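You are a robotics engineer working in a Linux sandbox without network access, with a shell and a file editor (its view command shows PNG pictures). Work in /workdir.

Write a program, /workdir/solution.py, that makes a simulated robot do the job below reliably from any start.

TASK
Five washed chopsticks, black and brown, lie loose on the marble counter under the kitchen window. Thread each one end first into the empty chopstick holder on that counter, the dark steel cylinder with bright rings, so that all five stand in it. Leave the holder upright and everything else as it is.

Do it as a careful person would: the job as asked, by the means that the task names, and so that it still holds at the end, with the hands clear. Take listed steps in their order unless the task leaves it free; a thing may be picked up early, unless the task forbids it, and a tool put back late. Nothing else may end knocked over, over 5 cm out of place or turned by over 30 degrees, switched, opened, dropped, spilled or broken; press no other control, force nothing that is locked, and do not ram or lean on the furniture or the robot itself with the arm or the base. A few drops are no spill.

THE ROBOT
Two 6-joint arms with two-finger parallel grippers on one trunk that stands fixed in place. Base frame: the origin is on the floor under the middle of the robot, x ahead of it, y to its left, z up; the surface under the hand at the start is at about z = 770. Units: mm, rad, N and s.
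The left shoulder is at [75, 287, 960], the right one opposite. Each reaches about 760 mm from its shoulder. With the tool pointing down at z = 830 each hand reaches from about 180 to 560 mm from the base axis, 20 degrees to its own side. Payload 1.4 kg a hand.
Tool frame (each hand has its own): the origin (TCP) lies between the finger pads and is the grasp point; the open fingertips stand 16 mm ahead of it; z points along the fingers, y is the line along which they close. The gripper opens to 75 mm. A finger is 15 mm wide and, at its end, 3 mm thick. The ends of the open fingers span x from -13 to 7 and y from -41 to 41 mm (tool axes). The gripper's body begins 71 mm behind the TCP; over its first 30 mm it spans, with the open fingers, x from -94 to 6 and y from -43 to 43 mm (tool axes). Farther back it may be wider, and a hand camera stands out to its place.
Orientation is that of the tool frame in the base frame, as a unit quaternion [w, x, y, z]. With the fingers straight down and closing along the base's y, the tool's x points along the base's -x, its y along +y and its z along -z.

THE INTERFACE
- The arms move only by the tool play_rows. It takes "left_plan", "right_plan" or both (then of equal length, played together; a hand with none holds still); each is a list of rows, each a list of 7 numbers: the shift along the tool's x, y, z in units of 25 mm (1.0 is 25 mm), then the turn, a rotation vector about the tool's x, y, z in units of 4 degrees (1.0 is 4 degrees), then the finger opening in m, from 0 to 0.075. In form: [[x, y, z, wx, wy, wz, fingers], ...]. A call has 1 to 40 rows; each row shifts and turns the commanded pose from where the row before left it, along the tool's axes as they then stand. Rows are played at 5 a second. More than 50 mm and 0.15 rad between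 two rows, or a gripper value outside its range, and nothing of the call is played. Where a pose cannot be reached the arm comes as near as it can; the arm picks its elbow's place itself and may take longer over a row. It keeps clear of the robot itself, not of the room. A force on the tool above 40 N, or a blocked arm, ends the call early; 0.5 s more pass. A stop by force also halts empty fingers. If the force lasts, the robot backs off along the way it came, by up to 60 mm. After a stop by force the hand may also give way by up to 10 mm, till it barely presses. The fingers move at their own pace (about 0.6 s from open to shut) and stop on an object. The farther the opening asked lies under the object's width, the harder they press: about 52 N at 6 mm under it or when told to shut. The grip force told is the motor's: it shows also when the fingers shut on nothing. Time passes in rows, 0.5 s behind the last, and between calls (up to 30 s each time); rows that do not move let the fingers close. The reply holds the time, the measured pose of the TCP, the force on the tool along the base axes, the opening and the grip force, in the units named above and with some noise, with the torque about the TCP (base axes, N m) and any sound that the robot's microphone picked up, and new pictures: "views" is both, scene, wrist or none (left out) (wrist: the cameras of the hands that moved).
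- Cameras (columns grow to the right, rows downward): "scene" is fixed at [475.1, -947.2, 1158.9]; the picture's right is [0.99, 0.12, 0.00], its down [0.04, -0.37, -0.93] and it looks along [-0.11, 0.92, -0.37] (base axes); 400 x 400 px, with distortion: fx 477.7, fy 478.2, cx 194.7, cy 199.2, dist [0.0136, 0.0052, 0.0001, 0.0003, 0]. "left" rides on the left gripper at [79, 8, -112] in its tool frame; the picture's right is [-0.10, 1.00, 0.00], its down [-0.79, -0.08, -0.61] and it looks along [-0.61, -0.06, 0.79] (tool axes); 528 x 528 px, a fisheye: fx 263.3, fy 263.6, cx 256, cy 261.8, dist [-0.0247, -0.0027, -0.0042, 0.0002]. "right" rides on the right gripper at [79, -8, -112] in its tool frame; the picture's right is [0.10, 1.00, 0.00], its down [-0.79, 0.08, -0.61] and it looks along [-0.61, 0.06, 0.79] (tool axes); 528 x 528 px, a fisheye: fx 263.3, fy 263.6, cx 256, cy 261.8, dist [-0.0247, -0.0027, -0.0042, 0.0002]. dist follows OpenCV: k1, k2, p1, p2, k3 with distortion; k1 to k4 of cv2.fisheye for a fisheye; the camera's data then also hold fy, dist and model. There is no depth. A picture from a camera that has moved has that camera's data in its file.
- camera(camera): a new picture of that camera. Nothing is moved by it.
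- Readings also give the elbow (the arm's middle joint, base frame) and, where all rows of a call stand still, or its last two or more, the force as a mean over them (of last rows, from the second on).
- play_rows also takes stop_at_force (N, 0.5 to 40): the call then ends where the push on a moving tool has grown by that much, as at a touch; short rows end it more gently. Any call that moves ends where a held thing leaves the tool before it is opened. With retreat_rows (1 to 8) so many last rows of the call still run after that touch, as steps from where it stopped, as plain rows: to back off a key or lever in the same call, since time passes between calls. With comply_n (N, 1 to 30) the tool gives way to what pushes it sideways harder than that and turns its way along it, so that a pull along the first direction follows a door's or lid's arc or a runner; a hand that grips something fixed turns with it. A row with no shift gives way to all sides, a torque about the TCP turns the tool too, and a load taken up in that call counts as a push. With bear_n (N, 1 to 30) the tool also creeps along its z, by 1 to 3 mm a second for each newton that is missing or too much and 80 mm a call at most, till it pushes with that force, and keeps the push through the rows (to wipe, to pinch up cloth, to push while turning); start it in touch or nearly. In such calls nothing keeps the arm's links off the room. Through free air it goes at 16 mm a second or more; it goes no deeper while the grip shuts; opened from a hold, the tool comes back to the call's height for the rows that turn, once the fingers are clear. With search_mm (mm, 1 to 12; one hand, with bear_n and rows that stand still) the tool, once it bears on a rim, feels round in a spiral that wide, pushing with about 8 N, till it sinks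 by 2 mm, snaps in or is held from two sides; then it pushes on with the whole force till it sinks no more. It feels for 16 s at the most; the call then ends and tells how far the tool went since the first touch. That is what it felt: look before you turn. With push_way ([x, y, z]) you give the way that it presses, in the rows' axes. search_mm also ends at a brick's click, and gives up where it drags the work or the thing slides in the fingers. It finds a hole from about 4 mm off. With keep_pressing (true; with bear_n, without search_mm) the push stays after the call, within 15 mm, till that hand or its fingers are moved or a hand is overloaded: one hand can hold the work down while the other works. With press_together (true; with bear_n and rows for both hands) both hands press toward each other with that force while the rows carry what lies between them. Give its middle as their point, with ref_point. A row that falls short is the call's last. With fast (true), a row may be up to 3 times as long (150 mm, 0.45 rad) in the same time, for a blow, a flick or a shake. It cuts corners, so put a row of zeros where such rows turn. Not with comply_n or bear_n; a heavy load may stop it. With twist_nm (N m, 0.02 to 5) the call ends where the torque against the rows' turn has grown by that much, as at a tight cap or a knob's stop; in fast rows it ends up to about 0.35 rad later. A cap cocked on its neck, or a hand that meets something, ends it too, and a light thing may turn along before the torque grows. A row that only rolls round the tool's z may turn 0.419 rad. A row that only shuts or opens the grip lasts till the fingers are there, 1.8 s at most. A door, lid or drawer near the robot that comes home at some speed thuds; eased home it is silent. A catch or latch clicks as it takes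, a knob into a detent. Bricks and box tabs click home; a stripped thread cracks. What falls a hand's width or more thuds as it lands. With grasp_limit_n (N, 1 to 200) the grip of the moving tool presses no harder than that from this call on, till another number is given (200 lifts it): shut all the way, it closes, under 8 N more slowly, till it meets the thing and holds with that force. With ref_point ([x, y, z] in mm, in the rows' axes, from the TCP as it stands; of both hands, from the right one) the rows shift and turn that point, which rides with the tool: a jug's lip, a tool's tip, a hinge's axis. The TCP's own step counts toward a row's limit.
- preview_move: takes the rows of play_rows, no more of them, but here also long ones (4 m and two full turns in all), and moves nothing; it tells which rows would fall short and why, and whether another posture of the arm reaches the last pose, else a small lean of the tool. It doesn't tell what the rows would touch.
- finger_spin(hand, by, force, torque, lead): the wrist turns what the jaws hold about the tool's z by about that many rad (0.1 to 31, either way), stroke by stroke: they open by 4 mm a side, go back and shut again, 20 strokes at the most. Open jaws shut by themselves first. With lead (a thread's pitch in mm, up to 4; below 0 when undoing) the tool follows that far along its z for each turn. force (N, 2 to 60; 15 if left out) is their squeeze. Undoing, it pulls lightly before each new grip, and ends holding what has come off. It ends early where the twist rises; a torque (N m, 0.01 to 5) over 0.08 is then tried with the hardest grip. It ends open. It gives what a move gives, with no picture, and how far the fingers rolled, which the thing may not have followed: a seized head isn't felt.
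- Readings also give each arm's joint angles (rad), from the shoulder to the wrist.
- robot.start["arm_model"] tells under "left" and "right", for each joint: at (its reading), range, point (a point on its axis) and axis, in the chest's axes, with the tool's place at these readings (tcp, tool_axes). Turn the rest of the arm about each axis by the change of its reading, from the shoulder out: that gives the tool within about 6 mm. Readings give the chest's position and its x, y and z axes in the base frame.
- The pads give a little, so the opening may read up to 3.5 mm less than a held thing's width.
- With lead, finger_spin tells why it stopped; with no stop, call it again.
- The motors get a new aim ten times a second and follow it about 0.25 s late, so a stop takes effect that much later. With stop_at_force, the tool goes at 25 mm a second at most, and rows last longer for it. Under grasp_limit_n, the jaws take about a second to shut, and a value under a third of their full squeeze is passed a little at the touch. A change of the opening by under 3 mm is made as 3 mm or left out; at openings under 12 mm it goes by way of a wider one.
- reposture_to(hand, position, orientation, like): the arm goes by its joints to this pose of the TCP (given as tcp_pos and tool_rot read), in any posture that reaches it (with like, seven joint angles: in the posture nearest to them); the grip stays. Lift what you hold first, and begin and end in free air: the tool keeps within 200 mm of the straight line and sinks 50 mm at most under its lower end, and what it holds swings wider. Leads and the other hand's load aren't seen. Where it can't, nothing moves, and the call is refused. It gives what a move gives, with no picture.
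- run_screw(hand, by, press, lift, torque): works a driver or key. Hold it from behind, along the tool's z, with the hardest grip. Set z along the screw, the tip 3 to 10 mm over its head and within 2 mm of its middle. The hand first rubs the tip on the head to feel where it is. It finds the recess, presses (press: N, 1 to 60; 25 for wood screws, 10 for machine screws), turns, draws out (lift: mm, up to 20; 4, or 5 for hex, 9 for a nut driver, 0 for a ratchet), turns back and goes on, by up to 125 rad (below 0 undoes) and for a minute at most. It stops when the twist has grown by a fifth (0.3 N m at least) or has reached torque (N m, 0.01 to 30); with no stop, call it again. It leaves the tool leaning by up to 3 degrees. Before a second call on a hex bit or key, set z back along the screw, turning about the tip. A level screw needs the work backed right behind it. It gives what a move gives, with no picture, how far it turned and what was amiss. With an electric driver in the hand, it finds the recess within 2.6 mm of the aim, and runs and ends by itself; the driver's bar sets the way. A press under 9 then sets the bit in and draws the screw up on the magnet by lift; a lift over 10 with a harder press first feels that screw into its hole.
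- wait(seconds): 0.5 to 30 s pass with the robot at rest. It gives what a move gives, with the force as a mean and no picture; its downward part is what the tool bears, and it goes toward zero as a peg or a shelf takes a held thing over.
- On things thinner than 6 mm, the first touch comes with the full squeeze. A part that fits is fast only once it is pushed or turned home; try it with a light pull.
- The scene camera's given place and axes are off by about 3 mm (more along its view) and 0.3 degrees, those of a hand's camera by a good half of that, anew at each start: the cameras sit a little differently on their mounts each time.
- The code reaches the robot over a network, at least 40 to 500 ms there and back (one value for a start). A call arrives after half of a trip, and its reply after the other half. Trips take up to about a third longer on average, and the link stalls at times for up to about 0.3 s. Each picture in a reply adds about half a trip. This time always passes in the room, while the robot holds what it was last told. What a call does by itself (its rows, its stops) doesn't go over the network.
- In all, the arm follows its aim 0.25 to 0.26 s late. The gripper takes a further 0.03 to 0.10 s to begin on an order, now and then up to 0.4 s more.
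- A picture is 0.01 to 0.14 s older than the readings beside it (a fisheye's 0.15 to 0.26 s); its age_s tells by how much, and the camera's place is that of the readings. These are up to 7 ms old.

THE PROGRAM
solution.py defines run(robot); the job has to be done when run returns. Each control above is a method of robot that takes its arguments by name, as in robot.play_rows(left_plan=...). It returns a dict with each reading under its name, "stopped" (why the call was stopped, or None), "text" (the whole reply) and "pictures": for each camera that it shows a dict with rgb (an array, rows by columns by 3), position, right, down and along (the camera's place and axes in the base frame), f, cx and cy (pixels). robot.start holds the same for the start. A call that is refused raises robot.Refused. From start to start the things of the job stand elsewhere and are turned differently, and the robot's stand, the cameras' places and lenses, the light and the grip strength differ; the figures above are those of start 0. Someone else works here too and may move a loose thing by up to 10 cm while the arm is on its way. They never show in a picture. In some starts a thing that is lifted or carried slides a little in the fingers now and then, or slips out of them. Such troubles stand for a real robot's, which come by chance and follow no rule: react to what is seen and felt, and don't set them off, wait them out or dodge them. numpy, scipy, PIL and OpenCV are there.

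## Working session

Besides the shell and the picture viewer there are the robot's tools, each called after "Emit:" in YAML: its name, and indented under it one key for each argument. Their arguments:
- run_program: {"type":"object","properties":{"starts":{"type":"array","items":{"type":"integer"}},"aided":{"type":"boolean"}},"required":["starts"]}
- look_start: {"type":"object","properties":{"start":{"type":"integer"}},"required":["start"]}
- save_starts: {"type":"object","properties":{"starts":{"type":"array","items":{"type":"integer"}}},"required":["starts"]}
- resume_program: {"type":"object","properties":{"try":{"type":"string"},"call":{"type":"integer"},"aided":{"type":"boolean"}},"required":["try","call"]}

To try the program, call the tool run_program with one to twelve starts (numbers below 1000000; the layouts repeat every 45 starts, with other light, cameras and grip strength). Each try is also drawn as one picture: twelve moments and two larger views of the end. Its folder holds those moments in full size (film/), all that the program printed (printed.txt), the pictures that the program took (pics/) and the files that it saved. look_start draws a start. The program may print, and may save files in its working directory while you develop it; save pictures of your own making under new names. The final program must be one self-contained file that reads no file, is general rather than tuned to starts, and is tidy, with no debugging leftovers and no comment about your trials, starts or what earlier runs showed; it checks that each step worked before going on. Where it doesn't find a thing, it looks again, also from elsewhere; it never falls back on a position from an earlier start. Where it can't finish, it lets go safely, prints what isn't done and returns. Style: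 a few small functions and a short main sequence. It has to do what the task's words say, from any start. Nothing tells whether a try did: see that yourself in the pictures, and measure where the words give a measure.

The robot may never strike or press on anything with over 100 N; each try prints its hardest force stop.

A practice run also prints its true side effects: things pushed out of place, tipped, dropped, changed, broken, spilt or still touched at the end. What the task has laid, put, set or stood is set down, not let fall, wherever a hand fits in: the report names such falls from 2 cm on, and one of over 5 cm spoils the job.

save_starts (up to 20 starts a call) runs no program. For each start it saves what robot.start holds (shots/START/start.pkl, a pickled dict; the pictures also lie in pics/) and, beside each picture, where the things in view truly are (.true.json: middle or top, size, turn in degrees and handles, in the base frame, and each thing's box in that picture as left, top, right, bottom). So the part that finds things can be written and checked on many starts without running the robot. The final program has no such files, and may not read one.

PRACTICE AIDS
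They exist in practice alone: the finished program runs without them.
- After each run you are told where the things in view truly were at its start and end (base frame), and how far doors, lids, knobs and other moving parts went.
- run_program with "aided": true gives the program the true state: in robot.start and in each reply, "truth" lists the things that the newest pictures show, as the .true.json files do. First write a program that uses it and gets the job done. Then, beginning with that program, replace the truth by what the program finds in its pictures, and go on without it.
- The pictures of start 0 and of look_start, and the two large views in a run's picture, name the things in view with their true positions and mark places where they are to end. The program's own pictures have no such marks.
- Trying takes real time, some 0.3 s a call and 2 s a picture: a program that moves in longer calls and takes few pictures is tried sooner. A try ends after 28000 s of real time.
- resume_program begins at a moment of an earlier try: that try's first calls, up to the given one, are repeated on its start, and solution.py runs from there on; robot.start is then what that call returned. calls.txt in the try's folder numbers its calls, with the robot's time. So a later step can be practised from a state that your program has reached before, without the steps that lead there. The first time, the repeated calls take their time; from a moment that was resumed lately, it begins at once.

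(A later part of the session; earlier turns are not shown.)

```bash
cd /workdir; cat src/1_arm.py src/2_see.py src/3_find.py
```

```text
"""Thread five chopsticks from the counter into their holder, one at a time.

The hand cameras first calibrate the arms on the marble's pattern. Each chopstick is then
pinched near one end, turned upright, lowered to the holder's floor and let go leaning away
from the hands. Lengths are in mm, angles in rad, places in the base frame.
"""
from collections import namedtuple
from contextlib import suppress
from functools import partial
from itertools import combinations, product

import cv2
import numpy as np
from scipy import ndimage
from scipy.optimize import least_squares
from scipy.spatial.transform import Rotation

COUNT, LENGTH = 5, 240.0
COUNTER = 770.0
LYING = COUNTER + 3.5
NEAR, FAR = np.array([200.0, -560.0]), np.array([800.0, 505.0])
RADIUS, RIM, FLOOR = 43.5, COUNTER + 151.0, COUNTER + 4.0
RINGS = COUNTER + np.array([9.0, 59.0, 109.5, 151.0])

SIGN = {"left": 1.0, "right": -1.0}
OTHER = {"left": "right", "right": "left"}
UPPER_ARM, FOREARM, FOREARM_BEND, WRIST_LINK = 264.0, 252.2, 0.2402, 73.8
WRIST_TO_TCP = np.array([44.0, 0.0, 166.4])
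LOW = np.array([-1.6, -1.536, 0.5, -1.536, -1.536, -2.059])
HIGH = np.array([1.6, 2.059, 3.054, 1.536, 1.536, 2.059])
UP = np.array([0.0, 0.0, 1.0])


class Setback(Exception):
    """A step did not work out; the job goes on from a new look."""


# ---------------------------------------------------------------- kinematics

def turn(axis, angle):
    """Rotation matrices about the x, y or z axis."""
    vectors = np.multiply.outer(angle, np.eye(3)["xyz".index(axis)])
    return Rotation.from_rotvec(vectors.reshape(-1, 3)).as_matrix().reshape(vectors.shape + (3,))


def apply(matrices, vectors):
    return np.einsum("...ij,...j->...i", matrices, vectors)


def unit(vectors):
    return vectors / np.linalg.norm(vectors, axis=-1, keepdims=True)


Build = namedtuple("Build", "shoulder offsets")
Links = namedtuple("Links", "elbow forearm_end wrist wrist_axes tcp axes")


def nominal(side):
    """The arm as its readings have it; calibration gives the true shoulder and joint offsets."""
    return Build(np.array([60.0, 300.0 * SIGN[side], 960.0]), np.zeros(6))


def forward(build, q):
    """The arm's links at joint readings: heading, three pitches, wrist yaw and roll."""
    q = np.moveaxis(q + build.offsets, -1, 0)
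    heading = turn("z", q[0])
    elbow = build.shoulder + 20 * heading[..., 0] + UPPER_ARM * (heading @ turn("y", q[1]))[..., 2]
    end = elbow + FOREARM * (heading @ turn("y", q[1] + q[2] - FOREARM_BEND))[..., 2]
    wrist_axes = heading @ turn("y", q[1] + q[2] + q[3])
    wrist = end + WRIST_LINK * wrist_axes[..., 2]
    axes = wrist_axes @ turn("x", q[4]) @ turn("z", q[5])
    return Links(elbow, end, wrist, wrist_axes, wrist + axes @ WRIST_TO_TCP, axes)


def inverse(build, tcp, axes):
    """Joint readings for tool poses, NaN where the arm is too short."""
    x, y, z = np.moveaxis(tcp - axes @ WRIST_TO_TCP - build.shoulder, -1, 0)
    heading = np.arctan2(y, x)
    m = turn("z", -heading) @ axes
    pitch = np.arctan2(m[..., 0, 2], m[..., 2, 2]) % (2 * np.pi)
    r, z = np.hypot(x, y) - 20 - WRIST_LINK * np.sin(pitch), z - WRIST_LINK * np.cos(pitch)
    cosine = (r * r + z * z - UPPER_ARM ** 2 - FOREARM ** 2) / (2 * UPPER_ARM * FOREARM)
    bend = np.arccos(np.where(np.abs(cosine) < 1, cosine, np.nan))
    lift = np.arctan2(r, z) - np.arctan2(FOREARM * np.sin(bend), UPPER_ARM + FOREARM * np.cos(bend))
    bend = bend + FOREARM_BEND
    return np.stack([heading, lift, bend, pitch - lift - bend,
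                     -np.arcsin(np.clip(m[..., 1, 2], -1, 1)),
                     np.arctan2(m[..., 1, 0], m[..., 1, 1])], -1) - build.offsets


def joint_room(q):
    """How far postures are from the nearest joint limit; negative if out of reach."""
    return np.nan_to_num(np.minimum(q - LOW, HIGH - q).min(-1), nan=-1.0)


def aimed(heading, pitch, roll=0.0):
    """Tool axes for a heading, a pitch from straight up, and a roll."""
    return turn("z", heading) @ turn("y", pitch) @ turn("z", roll)


def read_joints(reply, side):
    j, s = reply[side + "_joint angles"], -SIGN[side]
    return np.array([s * j[0], j[1], j[3], j[4], s * (j[5] - np.pi / 2), s * j[6]])


# ---------------------------------------------------------------- pictures

CELL, CORNER = 1.5, np.array([180.0, -660.0])
GRID = CORNER + CELL * np.stack(np.mgrid[:480, :880], -1)


def at_height(xy, z):
    xy = np.asarray(xy, float)
    return xy @ np.eye(3)[:2] + np.multiply.outer(z, UP)


def sideways(direction):
    return direction[..., ::-1] * [-1, 1]


def interpolate(image, cells, outside=0.0):
    return ndimage.map_coordinates(image, np.moveaxis(cells, -1, 0), order=1, cval=outside)


class View:
    """A hand camera's picture, placed by the joint readings and the arm's build."""

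    def __init__(self, side, reply, build):
        self.side, self.lens = side, reply["pictures"][side]
        self.q = read_joints(reply, side)
        hand = forward(nominal(side), self.q)
        self.mount = (self.lens["position"] - hand.tcp) @ hand.axes
        self.mount_axes = hand.axes.T @ np.column_stack([self.lens[k] for k in ("right", "down", "along")])
        self.position, self.axes = self.pose(build)
        self.rgb = self.lens["rgb"].astype(np.float32)
        self.hide_gripper(reply[side + "_gripper_width"])
        self.shade = np.log(self.rgb.mean(-1) + 12)

    def pose(self, build):
        hand = forward(build, self.q)
        return hand.tcp + hand.axes @ self.mount, hand.axes @ self.mount_axes

    def pixels(self, rays):
        """Row and column at which rays, given in the camera's axes, meet the fisheye picture."""
        lens = self.lens
        off_axis = np.hypot(rays[..., 0], rays[..., 1]) + 1e-9
        angle = np.minimum(np.arctan2(off_axis, rays[..., 2]), 1.4)
        scale = angle * np.polyval([*lens["dist"][::-1], 1], angle ** 2) / off_axis
        return rays[..., 1::-1] * scale[..., None] * [lens["fy"], lens["f"]] + [lens["cy"], lens["cx"]]

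    def project(self, points):
        return self.pixels((points - self.position) @ self.axes)

    def outline(self, pixels):
        mask = np.zeros(self.rgb.shape[:2], np.uint8)
        cv2.fillConvexPoly(mask, cv2.convexHull(pixels[:, ::-1].astype(np.int32)), 1)
        return cv2.dilate(mask, np.ones((7, 7), np.uint8)) > 0

    def hide_gripper(self, opening):
        """Blank out the hand itself and the dark corners outside the lens."""
        finger = np.array([[7, 0, 17], [7, 5, 17], [-13, 0, 17], [7, 30, -48], [7, 30, -66],
                           [7, 0, -66], [-70, 0, -52]]) + [0, opening / 2, 0]
        body = np.array(list(product((7, -94), (-50, 0, 50), (-55, -250))))
        for part in (finger, finger * [1, -1, 1], body):
            self.rgb[self.outline(self.pixels((part - self.mount) @ self.mount_axes))] = np.nan
        rows, columns = np.indices(self.rgb.shape[:2])
        self.rgb[np.hypot(rows - self.lens["cy"], columns - self.lens["cx"]) > 1.03 * self.lens["f"]] = np.nan

    def top_view(self, z):
        """The picture laid out on the level plane at height z, NaN where nothing is seen."""
        rows, columns = np.moveaxis(np.float32(self.project(at_height(GRID, z))), -1, 0)
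        return cv2.remap(self.rgb, columns, rows, cv2.INTER_CUBIC, borderValue=(np.nan,) * 3)


# ---------------------------------------------------------------- calibration

OFFSET_SPREAD = np.radians([0.5, 0.25, 0.25, 3.0, 2.5, 3.0])
JOINT_PLAY = np.radians([0.1, 0.1, 0.15, 0.3, 0.3, 0.3])
FINGERTIP_SPREAD = 2.5


def marble_features(view):
    grey = np.nan_to_num(view.top_view(COUNTER).mean(-1))
    pattern = np.clip(128 + 500 * (grey / (cv2.GaussianBlur(grey, (0, 0), 10) + 1) - 1), 0, 255)
    bright = ndimage.uniform_filter(grey, 9) > 0.4 * np.percentile(grey, 99)
    near = np.linalg.norm(GRID - view.position[:2], axis=-1) < 2 * (view.position[2] - COUNTER)
    usable = ndimage.minimum_filter(bright & near, 11)
    spots, looks = cv2.SIFT_create(1500, contrastThreshold=0.02).detectAndCompute(np.uint8(pattern), np.uint8(usable))
    return CORNER + CELL * np.array([s.pt[::-1] for s in spots]).reshape(-1, 2), looks


def shared_spots(first, second):
    """Up to 30 spots of the marble as each of two views places them, or None."""
    if min(len(first[0]), len(second[0])) < 15:
        return None
    close = np.uint8(np.linalg.norm(first[0][:, None] - second[0], axis=-1) < 150)
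    pairs = [(m[0].queryIdx, m[0].trainIdx) for m in cv2.BFMatcher().knnMatch(first[1], second[1], 2, close)
             if len(m) == 2 and m[0].distance < 0.8 * m[1].distance]
    if len(pairs) < 15:
        return None
    a, b = (features[0][index] for features, index in zip((first, second), np.array(pairs).T))
    agreeing = np.flatnonzero(cv2.findHomography(a, b, cv2.RANSAC, 2.5)[1])
    chosen = agreeing[::len(agreeing) // 30 + 1]
    return (a[chosen], b[chosen]) if len(agreeing) >= 18 else None


def trial_build(side, x):
    """A build from nine standard scores. Pointing down, the fingertips lie close to their reading."""
    read = nominal(side)
    q = inverse(read, read.shoulder + [330, -40 * SIGN[side], -120], aimed(0.0, np.pi))
    offsets = x[:6] * OFFSET_SPREAD
    drift = forward(Build(read.shoulder, offsets), q).tcp - forward(read, q).tcp
    return Build(read.shoulder - drift + x[6:] * FINGERTIP_SPREAD, offsets)


def calibrate(views):
    """Each arm's true build, such that all views agree on where the marble's spots lie."""
    features = [marble_features(view) for view in views]
    links = []
    for i, j in combinations(range(len(views)), 2):
        spots = shared_spots(features[i], features[j])
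        if spots:
            rays = [unit((at_height(xy, COUNTER) - views[k].position) @ views[k].axes) for xy, k in zip(spots, (i, j))]
            links.append((i, j, *rays))

    def builds_and_poses(x):
        builds = {side: trial_build(side, part) for side, part in zip(SIGN, x[:18].reshape(2, 9))}
        return builds, [view.pose(Build(builds[view.side].shoulder, builds[view.side].offsets + play * JOINT_PLAY))
                        for view, play in zip(views, x[18:].reshape(-1, 6))]

    def misfit(x, softness):
        poses, parts = builds_and_poses(x)[1], [x]
        for i, j, seen_i, seen_j in links:
            rays = seen_i @ poses[i][1].T
            spots = poses[i][0] + rays * (COUNTER - poses[i][0][2]) / rays[:, 2:]
            miss = (unit((spots - poses[j][0]) @ poses[j][1]) - seen_j) / 0.004
            parts.append((miss / np.sqrt(1 + (miss ** 2).sum(1, keepdims=True) / softness ** 2)).ravel())
        return np.concatenate(parts)

    x = np.zeros(18 + 6 * len(views))
    for softness in (30, 8, 2):
        x = least_squares(misfit, x, args=(softness,), max_nfev=12).x
    builds, poses = builds_and_poses(x)
    for view, pose in zip(views, poses):
        view.position, view.axes = pose
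    note('cal', links=[(i, j, len(a)) for i, j, a, _ in links], x=x)
    return builds


# ---------------------------------------------------------------- finding things

HOLDER_ZONE = 85.0
OUTLINE = np.repeat([-3.0, 0.0, 1.0, 0.0, -3.0], [8, 2, int(LENGTH / 2), 2, 8])
Sighting = namedtuple("Sighting", "ends showing")


def from_segment(points, ends):
    along = ends[1] - ends[0]
    share = np.clip((points - ends[0]) @ along / (along @ along), 0, 1)
    return np.linalg.norm(points - ends[0] - share[..., None] * along, axis=-1)


def behind_holder(view, holder, spots):
    """Which spots of the counter the holder, or chopsticks standing in it, may cover."""
    heights = np.arange(COUNTER + 5, min(COUNTER + 250, view.position[2]), 10.0)
    share = (heights - COUNTER) / (view.position[2] - COUNTER)
    crossing = spots[..., None, :] + (view.position[:2] - spots)[..., None, :] * share[:, None]
    radius = np.interp(heights, [RIM, RIM + 60], [RADIUS + 4, HOLDER_ZONE])
    return (np.linalg.norm(crossing - holder, axis=-1) < radius).any(-1)


def brightness(view):
    """The top view in shades of grey, with 1 for well lit marble."""
    grey = cv2.GaussianBlur(view.top_view(LYING).mean(-1), (5, 5), 0.9)
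    return grey / np.nanpercentile(grey[np.all((NEAR < GRID) & (GRID < FAR), -1)], 90)


def dark_ridges(grey):
    """Spots along thin dark lines on brighter ground, and the angles of the lines' normals."""
    ground = cv2.morphologyEx(grey, cv2.MORPH_CLOSE, cv2.getStructuringElement(cv2.MORPH_ELLIPSE, (15, 15)))
    dark = (1 - grey / (ground + 0.01)) * (ground > 0.3)
    smooth = cv2.GaussianBlur(dark, (0, 0), 1.8)
    xx, xy, yy = (cv2.Sobel(smooth, -1, k, 2 - k)[dark > 0.18] for k in range(3))
    cells, normals = np.argwhere(dark > 0.18).astype(float), 0.5 * np.arctan2(-2 * xy, yy - xx)
    step = np.column_stack([np.cos(normals), np.sin(normals)])
    crest = interpolate(smooth, cells) >= np.maximum(interpolate(smooth, cells + step), interpolate(smooth, cells - step))
    return CORNER + CELL * cells[crest], normals[crest]


def straight_runs(spots, normals):
    """The end points of straight runs of ridge spots, longest first."""
    angles = np.radians(np.arange(180))
    directions = np.column_stack([np.cos(angles), np.sin(angles)])
    for _ in range(30):
        which, angle = np.nonzero(np.abs(np.sin(normals[:, None] - angles)) < 0.2)
        votes = np.zeros((180, 1600))
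        np.add.at(votes, (angle, np.int32((spots[which] * directions[angle]).sum(1) / CELL + 800.5)), 1)
        votes = ndimage.convolve1d(votes, [0.8, 1, 0.8])
        if votes.max() < 30:
            return
        angle, offset = np.unravel_index(votes.argmax(), votes.shape)
        normal, middle = directions[angle], directions[angle] * (offset - 800) * CELL
        for _ in range(3):
            on_line = np.flatnonzero((np.abs((spots - middle) @ normal) < 3)
                                     & (np.abs(np.sin(normals - angles[angle])) < 0.4))
            on_line = on_line[np.argsort(spots[on_line] @ sideways(normal))]
            run = max(np.split(on_line, np.flatnonzero(np.diff(spots[on_line] @ sideways(normal)) > 28) + 1), key=len)
            if len(run) < 25:
                break
            middle = spots[run].mean(0)
            normal = np.linalg.svd(spots[run] - middle, full_matrices=False)[2][1]
        if len(run) >= 25:
            yield spots[run[[0, -1]]] - np.outer((spots[run[[0, -1]]] - middle) @ normal, normal)
        spots, normals = (np.delete(a, run if len(run) >= 25 else on_line, 0) for a in (spots, normals))


def fit_stick(grey, guess, slack, covered):
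    """The chopstick within slack of a guessed line: its ends, and how many of them show. None if there is none."""
    normal = sideways(unit(guess[1] - guess[0]))
    tried = guess + np.multiply.outer(list(product(np.arange(-slack, slack + 1, 1.5), repeat=2)), normal)
    lines = tried.mean(1)[:, None] + np.arange(-240.0, 241, 2)[:, None] * unit(tried[:, 1:] - tried[:, :1])
    left, core, right = (interpolate(grey, (lines + aside * normal - CORNER) / CELL, np.nan) for aside in (-8, 0, 8))
    dark = 1 - 2 * core / (left + right + 0.01)
    dark[(np.maximum(left, right) < 0.45) | covered(lines[len(lines) // 2])] = np.nan
    windows = np.lib.stride_tricks.sliding_window_view(dark, len(OUTLINE), 1)
    fit = np.nan_to_num(windows.clip(0) - 0.22) @ OUTLINE - np.abs(np.linspace(-1, 1, windows.shape[1]))
    line, first = np.unravel_index(fit.argmax(), fit.shape)
    window, ends = windows[line, first], lines[line, first + np.array([10, 130])] - unit(guess[1] - guess[0])
    body = window[(OUTLINE > 0) & np.isfinite(window)]
    beyond = np.array([window[:8].mean(), window[-8:].mean()])
    within = np.array([window[10:18].mean(), window[-18:-10].mean()])
    if len(body) < 40 or np.percentile(body, 70) < 0.47 or np.percentile(body, 15) < 0.25 or np.any(beyond > 0.3):
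        return None
    return Sighting(ends, np.sum((within > 0.33) & (beyond < 0.14)))


def alike(a, b):
    """Whether two pairs of ends are those of the same lying chopstick."""
    return abs((a[1] - a[0]) @ (b[1] - b[0])) > 0.98 * LENGTH ** 2 and from_segment(a.mean(0), b) < 15


def without_repeats(sticks):
    return [ends for i, ends in enumerate(sticks) if not any(alike(ends, other) for other in sticks[:i])]


def find_sticks(view, holder, edge):
    """The two ends of each chopstick on the counter. The front edge looks like one, so there both ends must show."""
    grey, covered = brightness(view), partial(behind_holder, view, holder)
    spots, normals = dark_ridges(np.nan_to_num(grey))
    seen = ~covered(spots)
    found = [fit_stick(grey, run, 3, covered) for run in straight_runs(spots[seen], normals[seen])]
    found += [fit_stick(grey, np.array([[edge + 3, y], [edge + 3, y + LENGTH]]), 12, covered)
              for y in range(-560, 400, 160)]
    return without_repeats([ends for ends, showing in filter(None, found) if showing > (ends[:, 0].max() < edge + 18)
                            and np.all(([edge - 5, -600] < ends.mean(0)) & (ends.mean(0) < FAR + 60))])


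def front_edge(views):
    """The x of the counter's front edge, where the views turn bright."""
    edges = []
    for view in views:
        band = brightness(view)[GRID[:, 0, 0] < 420][:, np.abs(GRID[0, :, 1] - view.position[1]) < 260]
        rise = np.nan_to_num(band[4:] - band[:-4]).mean(1)
        if rise.max() > 0.12:
            edges.append(GRID[rise.argmax() + 2, 0, 0])
    return np.median(edges or NEAR[0])


def holder_likeness(view, places, slack):
    """How well dark sides between bright rings show at each place (x, y, height error)."""
    toward = at_height(unit(view.position[:2] - places[:, :2]), 0.0)
    across = np.cross(UP, toward)

    def look(ahead, aside, heights):
        offsets = np.multiply.outer(ahead, toward) + np.multiply.outer(aside, across) + places
        points = offsets + np.multiply.outer(heights, UP)[:, None, None]
        return np.ma.masked_invalid(interpolate(view.shade, view.project(points), np.nan))

    angles = np.radians([-50, -30, -10, 10, 30, 50])
    face = RADIUS * np.cos(angles), RADIUS * np.sin(angles)
    rings = look(*face, RINGS) - look(*face, RINGS + [8, 8, 8, -8]) / 2 - look(*face, RINGS + [14, -8, -8, -14]) / 2
    bands = (RINGS[:-1, None] + [14, 28]).ravel()
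    flank = np.array([-1.0, 1.0])
    near = np.full(2, RADIUS ** 2 / np.linalg.norm(view.position[:2] - places[:, :2].mean(0)))
    half = np.sqrt(RADIUS ** 2 - near ** 2)
    edges = look(near, flank * (half + slack), bands) - look(near, flank * (half - slack), bands)
    ring_score = rings.clip(-0.5, 0.8).mean(1).filled(0.0).sum(0) / np.maximum(rings.count(1).astype(bool).sum(0), 3)
    edge_score = (edges.clip(-0.5, 0.8).filled(0.0).sum(0) / np.maximum(edges.count(0), 4)).mean(0)
    return ring_score + edge_score


def find_holder(view, around, reach):
    """The holder's place within reach of a point, and how well it shows there."""
    best = at_height(around, 0.0)
    for span, step, heights, slack in ((reach, 4, [0], 6), (12, 2, [-6, -3, 0, 3, 6], 4), (3, 1, [-1, 0, 1], 3)):
        shifts = np.arange(-span, span + 1, step)
        places = best + np.array(list(product(shifts, shifts, heights)))
        scores = holder_likeness(view, places, slack) - (places[:, 2] / 20) ** 2
        best = places[scores.argmax()]
    note('holder', best=best, score=scores.max())
    return best[:2], scores.max()


def map_clutter(views, edge):
    """Each cell's distance from the coloured things that stand on the counter."""
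    bare = coloured = np.zeros(GRID.shape[:2], bool)
    for view in views:
        top = cv2.GaussianBlur(np.nan_to_num(view.top_view(COUNTER)), (0, 0), 2)
        light = top.mean(-1) > 0.4 * np.percentile(top.mean(-1), 99)
        top /= np.median(top[light], 0)
        tinted = np.ptp(top, axis=-1) > 0.25 * top.max(-1) + 0.03
        bare, coloured = bare | light & ~tinted, coloured | tinted
    things = ndimage.minimum_filter(coloured & ~bare & (GRID[..., 0] > edge + 25), 15)
    return CELL * ndimage.distance_transform_edt(~things) - 35
```

```bash
cd /workdir; cat src/4_plan.py src/5_do.py
```

```text
# ---------------------------------------------------------------- planning

PINCH = np.array([-3.0, 0.0, 13.0])
WIDE, NARROW, LOOSE, SHUT = 75.0, 28.0, 18.0, 0.0
FINGER_BALLS = np.array([[-3, 2, 8, 9], [-8, 6, -14, 15], [-30, 8, -28, 14], [-10, 12, -45, 20], [-52, 12, -48, 18]])
BODY_BALLS = np.array([[-14, 28, -80, 26], [-74, 28, -80, 26], [-44, 0, -125, 40], [35, 0, -122, 14], [79, 0, -118, 28]])
END_REACH = LENGTH - 22
END_HOLDS = np.array([[np.radians(tilt), END_REACH] for tilt in (5, 15, 25)])
OTHER_HOLDS = np.array(list(product(np.radians([-35, -20, -5, 10]), [215, 170, 120, 75, 35])))
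ROLLS = np.radians([-36, -24, -16, -8, 0, 8, 16, 24, 36])
GRASPS = np.array([[*hold, roll] for hold, roll in product([*END_HOLDS, *OTHER_HOLDS], ROLLS)])
HOVER, CLOSE = 60.0, 22.0
RELEASE_LEAN, RELAY_COST = np.radians(12), 10.0
UNSEEN = np.array([1e4, 0.0])
RANDOM = np.random.default_rng(0)


def tool_pose(tip, frame, hold):
    """The TCP and tool axes that put a held chopstick's tip there and its length along the frame's x.

    A hold is the chopstick's tilt toward the tool's z and its length from the pinch to the tip.
    A grasp is a hold and the hand's roll about the lying chopstick.
    """
    axes = frame @ turn("y", hold[..., 0])
    return tip - frame[..., 0] * hold[..., 1:2] - axes @ PINCH, axes


def held_points(links, hold, count=7):
    """Points along the held chopstick, from its tip on."""
    local = PINCH + np.outer(hold[1] - np.linspace(0, LENGTH, count), [np.cos(hold[0]), 0, np.sin(hold[0])])
    return links.tcp[..., None, :] + local @ np.swapaxes(links.axes, -1, -2)


def arm_balls(links, opening):
    """Centres and radii of balls that cover the hand, the wrist's motors and the forearm."""
    hand = np.vstack([FINGER_BALLS + [0, opening / 2, 0, 0], BODY_BALLS])
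    hand = np.vstack([hand, hand[hand[:, 1] > 0] * [1, -1, 1, 1]])
    arm = np.stack([links.wrist, links.wrist - 65 * links.wrist_axes[..., 0], links.forearm_end,
                    0.7 * links.forearm_end + 0.3 * links.elbow], -2)
    centres = links.tcp[..., None, :] + hand[:, :3] @ np.swapaxes(links.axes, -1, -2)
    return np.concatenate([centres, arm], -2), np.append(hand[:, 3], [44, 44, 48, 40])


class Counter:
    """What is known of the counter: its edge, the clutter, the holder, and the chopsticks lying and standing."""

    def __init__(self, edge, clutter):
        self.edge, self.clutter = edge, clutter
        self.holder = UNSEEN
        self.lying, self.leans = [], []

    def room(self, points):
        """Distances from the walls, the robot's trunk, the clutter and the holder."""
        x, y, z = np.moveaxis(points, -1, 0)
        clutter = interpolate(self.clutter, (points[..., :2] - CORNER) / CELL, 100.0)
        return np.min([FAR[0] - x + 30, FAR[1] - y + 30, np.maximum(x - NEAR[0] + 40, z - 1000),
                       np.maximum(clutter, z - COUNTER - 350),
                       np.maximum(np.hypot(x - self.holder[0], y - self.holder[1]) - RADIUS, z - RIM)], 0)

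    def from_crown(self, points):
        """Distances from the space that chopsticks standing in the holder may take up."""
        z = points[..., 2]
        aside = np.linalg.norm(points[..., :2] - self.holder, axis=-1) - np.interp(z, [RIM, RIM + 65], [RADIUS, 72])
        return np.maximum(aside, z - FLOOR - LENGTH) + (0 if self.leans else np.inf)

    def from_tops(self, points):
        """Distances from where the standing chopsticks' upper ends should be."""
        tops = [at_height(self.holder + 64 * lean, FLOOR + 226) for lean in self.leans]
        return np.min([np.full(points.shape[:-1], 99.0), *(np.linalg.norm(points - top, axis=-1) for top in tops)], 0)

    def from_lying(self, points, but=None):
        others = [from_segment(points[..., :2], ends) for ends in self.lying if ends is not but]
        return np.min([np.full(points.shape[:-1], 99.0), *others], 0)


def shortfall(value, wanted, least):
    """A cost that grows from 0 at the wanted value to 4 at the least one allowed."""
    return np.where(value < least, np.inf, 4 * (np.maximum(wanted - value, 0) / (wanted - least)) ** 2)


def room_for(arm, counter, points):
    """Distances from all that stands about, the other hand at its resting place included."""
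    resting = [372, -253 * SIGN[arm.side], 1097]
    return np.minimum(counter.room(points), np.linalg.norm(points - resting, axis=-1) - 130)


def strain(arm, counter, ways, opening, crown=True):
    """The cost of ways (rows of postures) for coming near joint limits, obstacles, and ways that failed."""
    cost = shortfall(joint_room(ways).min(-1), 0.2, 0.03)
    fit = np.isfinite(cost)
    centres, radii = arm_balls(forward(arm.build, ways[fit]), opening)
    cost[fit] += shortfall((room_for(arm, counter, centres) - radii).min((-2, -1)), 35, 6)
    cost[fit] += sum(4.0 * (np.linalg.norm(ways[fit][:, -1] - goal, axis=-1) < 0.25) for goal in arm.failed)
    if crown:
        cost[fit] += np.minimum(shortfall((counter.from_crown(centres) - radii).min((-2, -1)), 20, -20), 10)
    return cost


def pinching(arm, counter, ends, grasps, but=None):
    """Ways (hovering, close, pressed down) and costs for grasps of a chopstick whose second end is the tip."""
    along, roll = ends[..., 1, :] - ends[..., 0, :], grasps[..., 2]
    frame = turn("z", np.arctan2(along[..., 1], along[..., 0])) @ turn("x", np.pi + roll)
    tcp, axes = tool_pose(at_height(ends[..., 1, :], LYING), frame, grasps)
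    inward = unit(at_height(arm.build.shoulder[:2] - tcp[..., :2], 0.0))
    ways = np.stack([inverse(arm.build, tcp + up * UP + back * inward, axes)
                     for up, back in ((HOVER, 20), (CLOSE, 0), (-12, 0))], -2)
    pinch = tcp + axes @ PINCH
    footing = pinch[..., 0] + np.where(roll == 0, 0.5, -0.5) * NARROW * np.abs(axes[..., 0, 1]) - counter.edge
    return ways, (strain(arm, counter, ways, NARROW) + shortfall(counter.from_lying(pinch, but), 40, 0)
                  + shortfall(footing, 25, 4) + 1.5 * (roll / np.radians(16)) ** 2)


def threading(arm, counter, hold):
    """The best way into the holder, from above its mouth to its floor, with the last lean and the cost.

    The chopstick may enter leaning toward the robot, which saves reach, and is then swung over.
    """
    ahead = np.arctan2(*(counter.holder - arm.build.shoulder[:2])[::-1])
    heading, entry, release = np.radians(list(product((-25, 0, 25), (0, 12, 24, 34), range(-160, 181, 20)))).T
    last = turn("z", ahead + release)[..., 0]
    first = -entry[:, None] * turn("z", ahead)[:, 0]
    postures = []
    for height, swing in ((RIM + 100, 0), (RIM + 25, 0), (RIM - 20, 0), (RIM - 50, 0.45), (RIM - 80, 0.8),
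                          (FLOOR + 40, 1), (FLOOR - 10, 1)):
        lean = (1 - swing) * first + swing * RELEASE_LEAN * last
        frame = Rotation.from_rotvec(np.cross(UP, lean)).as_matrix() @ aimed(ahead + heading, np.pi / 2)
        tip = at_height(counter.holder, height) + max(height - RIM, 0) * lean - 18 * swing * last
        postures.append(inverse(arm.build, *tool_pose(tip, frame, hold)))
    ways = np.stack(postures, -2)
    cost = strain(arm, counter, ways, LOOSE, crown=False) + 2 * entry + heading ** 2 + 0.5 * release ** 2
    centres, radii = arm_balls(forward(arm.build, np.nan_to_num(ways[:, -1])), SHUT)
    cost += shortfall((counter.from_tops(centres) - radii).min(-1), 35, -60) * 4
    cost += sum(np.maximum(last[:, :2] @ lean - 0.9, 0) * 3 for lean in counter.leans)
    best = cost.argmin()
    return ways[best], last[best, :2], cost[best] + 2 * (END_HOLDS[-1, 0] - hold[0])


def finishing_costs(arm, counter):
    """For each grasp, the cost of going on from it: into the holder, or else by laying down and gripping anew."""
    costs = [min(threading(arm, counter, hold)[2], RELAY_COST) for hold in END_HOLDS]
    costs += [RELAY_COST - 2 + 4 * tilt ** 2 + abs(reach - LENGTH / 2) / LENGTH for tilt, reach in OTHER_HOLDS]
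    return np.repeat(costs, len(ROLLS))


def choose_pick(arms, counter):
    """The arm, the chopstick, the order of its ends and the grasp to go on with. Those near the holder go first."""
    offers = []
    for arm in arms.values():
        finishing = finishing_costs(arm, counter)
        for ends, order in product(counter.lying, (1, -1)):
            cost = pinching(arm, counter, ends[::order], GRASPS, ends)[1] + finishing
            urgency = np.interp(from_segment(counter.holder, ends), [100, 200], [3, 0])
            offers.append((cost.min() - urgency, arm, ends, order, GRASPS[cost.argmin()]))
    cost, *choice = min(offers, key=lambda offer: offer[0])
    note('pick', cost=cost, side=choice[0].side, ends=choice[1][::choice[2]], grasp=choice[3])
    if np.isinf(cost):
        raise Setback("no chopstick is within reach")
    return choice


def choose_spot(arm, arms, counter):
    """A free spot to lay the held chopstick on, from where it can be threaded, and the way to it."""
    x, y, yaw = np.array(list(product(range(380, 501, 40), range(-300, 301, 40), np.radians(range(0, 360, 20))))).T
    along = turn("z", yaw)[:, None, :2, 0]
    points = np.column_stack([x, y])[:, None] + np.linspace(-0.5, 0.5, 13)[:, None] * LENGTH * along
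    spots = points[:, [0, -1]]
    ways, cost = pinching(arm, counter, spots, np.append(arm.hold, 0.0))
    cost += shortfall(counter.from_lying(points).min(1), 60, 20) + shortfall(points[..., 0].min(1) - counter.edge, 50, 0)
    cost += shortfall(counter.room(at_height(points, LYING)).min(1), 90, 30)
    level = np.column_stack([END_HOLDS, np.zeros(len(END_HOLDS))])
    cost += np.min([(pinching(taker, counter, spots[:, None, ::order], level)[1]
                     + [threading(taker, counter, hold)[2] for hold in END_HOLDS]).min(1).clip(0, 30)
                    for taker, order in product(arms.values(), (1, -1))], 0)
    cost += np.linalg.norm(np.nan_to_num(ways[:, 0]) - arm.q, axis=1) / 2
    note('spot', cost=cost.min(), ends=spots[cost.argmin()])
    if np.isinf(cost.min()):
        raise Setback("there is no free spot for the chopstick")
    return spots[cost.argmin()], ways[cost.argmin()]


def free_room(arm, counter, q):
    """The least distance of the arm, and of what it holds, from anything else."""
    links = forward(arm.build, q)
    centres, radii = arm_balls(links, arm.opening)
    if arm.hold is not None:
        centres, radii = np.concatenate([centres, held_points(links, arm.hold)], -2), np.append(radii, np.full(7, 4))
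    from_crown = counter.from_crown(centres) + np.where(radii < 5, 30, 0)
    room = np.min([room_for(arm, counter, centres), from_crown, centres[..., 2] - COUNTER], 0)
    return (room - radii).min(-1)


def route(arm, counter, start, goal, depth=2):
    """Postures that lead to the goal, with turning points added where the straight way is tight."""
    def cost(a, b):
        room = free_room(arm, counter, np.linspace(a, b, 20))
        length = np.linalg.norm(np.subtract(b, a) * [1, 1, 1, 0.7, 0.7, 0.4], axis=-1)
        return length * (1 + (np.maximum(45 - room, 0) ** 2).mean(0) / 25)

    if depth == 0 or free_room(arm, counter, np.linspace(start, goal, 30)).min() > 35:
        return [goal]
    vias = RANDOM.normal(start + (goal - start) * RANDOM.random((400, 1)), RANDOM.uniform(0.05, 0.45, (400, 1)))
    vias = np.clip(vias, LOW + 0.1, HIGH - 0.1)
    costs = cost(start, vias) + cost(vias, goal)
    if costs.min() > 0.95 * cost(start, goal):
        return [goal]
    via = vias[costs.argmin()]
    return route(arm, counter, start, via, depth - 1) + route(arm, counter, via, goal, depth - 1)


# ---------------------------------------------------------------- moving

REST = (420, 210, 1040, -42, 125, 0)
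LOOKOUTS = ((290, 270, 1080, 0, 156, 0), (370, 230, 1000, -15, 172, 75), (400, 230, 1000, -15, 168, -75),
            (470, 90, 1090, -28, 135, 0), REST)
FARTHER_LOOKOUTS = ((540, 230, 1100, 0, 135, 0), (400, 330, 1150, 25, 130, 0))
MOST_STEPS = 44


def steps_between(links):
    """The shifts and turns, in the tool's own axes, from each pose to the next."""
    back = np.swapaxes(links.axes[:-1], -1, -2)
    return apply(back, np.diff(links.tcp, axis=0)), Rotation.from_matrix(back @ links.axes[1:]).as_rotvec()


class Arm:
    """One arm: where it was last sent, what it reads, how it holds a chopstick, and the way in that it is on."""

    def __init__(self, robot, side):
        self.robot, self.side, self.build = robot, side, nominal(side)
        self.reply, self.opening, self.hold = robot.start, WIDE, None
        self.aim, self.way, self.failed = self.q, None, []

    @property
    def q(self):
        return read_joints(self.reply, self.side)

    @property
    def links(self):
        return forward(self.build, self.q)

    @property
    def gripping(self):
        return self.opening == SHUT and 1.2 < self.reply[self.side + "_gripper_width"] < 9

    def posture(self, x, y, z, heading, pitch, roll):
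        """The posture for a pose that is given in degrees and for the left arm, mirrored for the right."""
        sign = SIGN[self.side]
        return inverse(self.build, np.array([x, y * sign, z]), aimed(*np.radians([heading * sign, pitch, roll * sign])))

    def play(self, rows):
        try:
            self.reply = self.robot.play_rows(**{self.side + "_plan": rows.tolist()})
        except self.robot.Refused as refusal:
            raise Setback(f"the {self.side} arm refused: {refusal}") from refusal
        troubles = [line for line in self.reply["text"].splitlines() if "out of reach" in line or "leant on" in line]
        trouble = self.reply["stopped"] or "; ".join(troubles)
        if trouble:
            self.aim_at_reading()
            raise Setback(trouble)

    def aim_at_reading(self):
        """Command the pose that the arm has got to, so that the next rows start from a known one."""
        self.aim = self.q
        position, orientation, joints = (list(self.reply[self.side + key]) for key in ("_tcp_pos", "_tool_rot", "_joint angles"))
        with suppress(self.robot.Refused):
            self.reply = self.robot.reposture_to(hand=self.side, position=position, orientation=orientation, like=joints)

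    def follow(self, postures, stride=40.0):
        """Go through postures on straight joint paths, at up to stride mm a row."""
        if not np.all(np.isfinite(postures)):
            raise Setback("a pose is out of reach")
        path = [self.aim]
        for goal in postures:
            shifts, turns = steps_between(forward(nominal(self.side), np.linspace(path[-1], goal, 21)))
            count = 20 * max(np.linalg.norm(shifts, axis=1).max(), 300 * np.linalg.norm(turns, axis=1).max()) / stride
            path += [*np.linspace(path[-1], goal, int(count) + 2)[1:], goal]
        path.append(path[-1])
        shifts, turns = steps_between(forward(nominal(self.side), np.array(path)))
        rows = np.column_stack([shifts / 25, np.degrees(turns) / 4, np.full(len(shifts), self.opening / 1000)])
        for first in range(0, len(rows), 40):
            self.play(rows[first:first + 40])
            self.aim = path[min(first + 40, len(rows))]
            note('aim', side=self.side, q=self.aim)
            if self.hold is not None and not self.gripping:
                raise Setback("the chopstick slipped out")

    def travel(self, counter, goal):
        way = [self.aim, *route(self, counter, self.aim, goal)]
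        room = free_room(self, counter, np.linspace(way[:-1], way[1:], 40))
        note('travel', room=room.min(), ends=(room[0, 0], room[-1, -1]), vias=len(way) - 2)
        if room.min() < min(room[0, 0], room[-1, -1], 10) - 10:
            raise Setback("there is no free way")
        self.way = None
        self.follow(way[1:])

    def approach(self, counter, way):
        """Go to the start of a way in. It counts as failed until it is left in good order."""
        self.failed.append(way[-1])
        self.travel(counter, way[0])
        self.way = way

    def back_out(self):
        if self.way is not None:
            nearest = np.linalg.norm(self.way - self.q, axis=1).argmin()
            self.follow(self.way[max(nearest - 1, 0)::-1], 12)
            self.way = None

    def succeeded(self):
        self.failed.pop()
        self.way = None

    def shift(self, *moves, stride=12.0):
        hand = forward(self.build, self.aim)
        self.follow([inverse(self.build, hand.tcp + by, hand.axes) for by in np.cumsum(moves, 0)], stride)

    def lower_to_touch(self, step, expected):
        """Step down until the hand no longer follows; returns how far above the expected height that is.

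        Well above that height it takes a second step to tell a touch from the joints' friction.
        """
        stalls = 0
        while stalls <= (self.links.tcp[2] > expected + 12) and self.links.tcp[2] > expected - 25:
            height = self.links.tcp[2]
            self.shift(-step * UP)
            stalls = stalls + 1 if height - self.links.tcp[2] < 0.35 * step else 0
        return self.links.tcp[2] - expected

    def grip(self, opening):
        self.opening = opening
        self.follow([self.aim, self.aim])

    def look(self):
        return View(self.side, {**self.reply, **self.robot.camera(camera=self.side)}, self.build)


# ---------------------------------------------------------------- the job

def first_look(robot, arms):
    """Look the counter over with both hands, calibrate the arms on the pictures, and note what is there."""
    views = [View(side, robot.start, nominal(side)) for side in arms]
    for arm, pose in [*product(arms.values(), LOOKOUTS[:1]), *product(arms.values(), LOOKOUTS[1:])]:
        with suppress(Setback):
            arm.follow([arm.posture(*pose)])
        views.append(arm.look())
    for side, build in calibrate(views).items():
        arms[side].build = build
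    edge = front_edge(views)
    counter = Counter(edge, map_clutter(views, edge))
    with suppress(Setback):
        take_stock(counter, views)
    return counter


def take_stock(counter, views):
    """Note the holder and the lying chopsticks. Those seen only once count while some are missing."""
    place, likeness = max((find_holder(view, [620, 0], 240) for view in views), key=lambda found: found[1])
    if likeness < 0.8:
        raise Setback("the holder is not in sight")
    seen = [(np.linalg.norm(at_height(ends.mean(0), LYING) - view.position), ends)
            for view in views for ends in find_sticks(view, place, counter.edge)]
    sticks = without_repeats([ends for _, ends in sorted(seen, key=lambda sighting: sighting[0])])
    support = np.array([sum(alike(ends, other) for _, other in seen) for ends in sticks])
    keep = max(np.sum(support > 1), COUNT - len(counter.leans))
    counter.holder, counter.lying = place, [sticks[i] for i in np.argsort(-support)[:keep]]
    note('stock', holder=place, lying=counter.lying, support=support)


def look_again(arms, counter):
    """Take stock anew; while chopsticks are missing, from farther places too."""
    views = []
    for arm, pose in product(arms.values(), FARTHER_LOOKOUTS * (len(counter.leans) < COUNT) + LOOKOUTS):
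        arm.travel(counter, arm.posture(*pose))
        views.append(arm.look())
    take_stock(counter, views)


def holder_stayed(view, counter):
    """Note the holder's place; tells whether it was seen where it was thought to be."""
    place, likeness = find_holder(view, counter.holder, 130)
    if likeness < 0.8:
        return False
    moved, counter.holder = np.linalg.norm(place - counter.holder), place
    return moved < 10


def turn_in_fingers(arm, before, now):
    """How far the held chopstick has turned, by the line that darkened between two views; 0 if none shows."""
    change = ndimage.uniform_filter(np.nan_to_num(now.shade - before.shade), (3, 1))
    turns = np.radians(np.arange(-45.0, 46))
    lines = np.array([now.project(held_points(arm.links, arm.hold + [angle, 0], 44)[:-6]) for angle in turns])
    strips = np.array([interpolate(change, lines + [0, aside]) for aside in range(-9, 10)])
    darkening = (np.minimum(strips[:-10], strips[10:]) - strips[5:-5]).clip(-0.2, 0.6).mean(-1).max(0)
    note('turn', angle=turns[darkening.argmax()], score=darkening.max())
    return turns[darkening.argmax()] if darkening.max() > 0.15 else 0.0


def check_aim(arm, counter, before, now):
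    """Make sure that the holder and the held chopstick are where the way in takes them to be."""
    angle = turn_in_fingers(arm, before, now)
    if abs(angle) > np.radians(6.5):
        arm.hold = arm.hold + [angle, 0]
        raise Setback("the chopstick has turned in the fingers")
    if not holder_stayed(now, counter):
        raise Setback("the holder is not where it was")


def touch_down(arm):
    """From hovering, come close, correct the sideways miss and go down until the fingertips touch the counter."""
    arm.follow([arm.way[1]], 12)
    wanted = forward(arm.build, arm.way[1]).tcp
    miss = wanted - arm.links.tcp
    if np.linalg.norm(miss[:2]) > 14:
        raise Setback("something is in the hand's way")
    arm.shift(at_height(miss[:2], miss[2] + 4 - CLOSE), stride=6)
    height = arm.lower_to_touch(6, wanted[2] - CLOSE)
    note('touch', miss=miss, off=arm.links.tcp - wanted + CLOSE * UP)
    if abs(height) > 15:
        raise Setback("the fingers did not meet the counter")


def pick_up(counter, arm, ends, order, grasp):
    arm.approach(counter, pinching(arm, counter, ends[::order], grasp[None], ends)[0][0])
    counter.lying = [other for other in counter.lying if other is not ends]
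    view = arm.look()
    found = fit_stick(brightness(view), ends[::order], 12, partial(behind_holder, view, counter.holder))
    note('hover', ends=ends[::order], seen=[found.ends] if found else [])
    if not found:
        raise Setback("the chopstick is no longer where it was seen")
    ways, costs = pinching(arm, counter, found.ends, grasp[None])
    if np.isinf(costs[0]):
        raise Setback("the chopstick needs another grasp")
    arm.opening, arm.way = NARROW, ways[0]
    arm.follow(arm.way[:1])
    touch_down(arm)
    if grasp[2]:
        arm.shift(-NARROW / 2 * abs(np.sin(grasp[2])) * UP)  # the lower finger rises by this much as it shuts
    arm.grip(SHUT)
    note('shut', ends=found.ends, grasp=grasp, side=arm.side)
    if not arm.gripping:
        raise Setback("the fingers did not shut on one chopstick")
    arm.hold = grasp[:2]
    arm.follow(arm.way[1::-1], 10)
    note('lifted', side=arm.side, hold=arm.hold)
    arm.succeeded()


def lay_down(arm, arms, counter):
    spot, way = choose_spot(arm, arms, counter)
    arm.approach(counter, way)
    touch_down(arm)
    arm.hold = None
    arm.grip(NARROW)
    counter.lying.append(spot)
    arm.follow(way[1::-1], 12)
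    arm.succeeded()
    note('laid', ends=spot)


def thread_in(arm, watcher, counter, before, way, lean):
    """Lower the chopstick to the holder's floor and let go, while the other hand's camera watches."""
    arm.approach(counter, way)
    note('above', side=arm.side, hold=arm.hold, way=way, lean=lean, cost=0)
    check_aim(arm, counter, before, watcher.look())
    arm.follow(way[1:3], 14)
    note('entered', side=arm.side, hold=arm.hold)
    check_aim(arm, counter, before, watcher.look())
    arm.follow(way[3:-1], 12)
    height = arm.lower_to_touch(8, forward(arm.build, way[-1]).tcp[2] + 10)
    note('bottom', side=arm.side, hold=arm.hold, tip=held_points(arm.links, arm.hold)[0], holder=counter.holder)
    if height > 30:
        raise Setback("the chopstick did not reach the holder's floor")
    arm.hold = None
    counter.leans.append(lean)
    arm.grip(LOOSE)
    back = unit(at_height(arm.links.axes[:2, 2], 0.0))
    arm.shift(-25 * back + 25 * UP, -35 * back + 45 * UP)
    arm.succeeded()
    note('released', side=arm.side)


def go_to_rest(arm, counter):
    arm.opening, arm.hold = WIDE, None
    arm.travel(counter, arm.posture(*REST))


def deliver(arm, arms, counter):
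    """Bring the held chopstick into the holder, or else to a spot from where it can get there."""
    watcher = arms[OTHER[arm.side]]
    view = watcher.look()
    holder_stayed(view, counter)
    way, lean, cost = threading(arm, counter, arm.hold)
    if arm.hold[1] == END_REACH and cost < RELAY_COST:
        thread_in(arm, watcher, counter, view, way, lean)
    else:
        lay_down(arm, arms, counter)
    go_to_rest(arm, counter)


def withdraw(arm, counter):
    """After a setback, bring the hand into free air. Unless it still holds a chopstick, a new look is due."""
    if arm.hold is not None and not arm.gripping:
        if np.linalg.norm(held_points(arm.links, arm.hold)[0, :2] - counter.holder) < RADIUS:
            counter.leans.append(np.zeros(2))
        arm.hold = None
    if arm.hold is None and arm.opening == SHUT:
        arm.grip(NARROW)
    arm.back_out()
    if arm.hold is None:
        go_to_rest(arm, counter)


def recover(arms, counter):
    for arm in arms.values():
        for _ in range(3):
            with suppress(Setback):
                withdraw(arm, counter)
                break
    if not carrier(arms):
        counter.lying = []


def carrier(arms):
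    return next((arm for arm in arms.values() if arm.hold is not None), None)


def work(arms, counter):
    """Go on until a look finds no chopstick lying, or the tries are used up."""
    for _ in range(MOST_STEPS):
        try:
            if carrier(arms):
                deliver(carrier(arms), arms, counter)
            elif counter.lying:
                pick_up(counter, *choose_pick(arms, counter))
            else:
                look_again(arms, counter)
                if not counter.lying:
                    return True
        except Setback as setback:
            print("Setback:", setback)
            note('setback', why=str(setback))
            recover(arms, counter)
    return False


def run(robot):
    arms = {side: Arm(robot, side) for side in SIGN}
    counter = first_look(robot, arms)
    cleared = work(arms, counter)
    if carrier(arms):
        with suppress(Setback):
            lay_down(carrier(arms), arms, counter)
        recover(arms, counter)
    if cleared and len(counter.leans) >= COUNT:
        print("Done: all chopsticks stand in the holder.")
    else:
        print(f"Not done: {len(counter.leans)} of {COUNT} chopsticks are known to stand in the holder.")
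```

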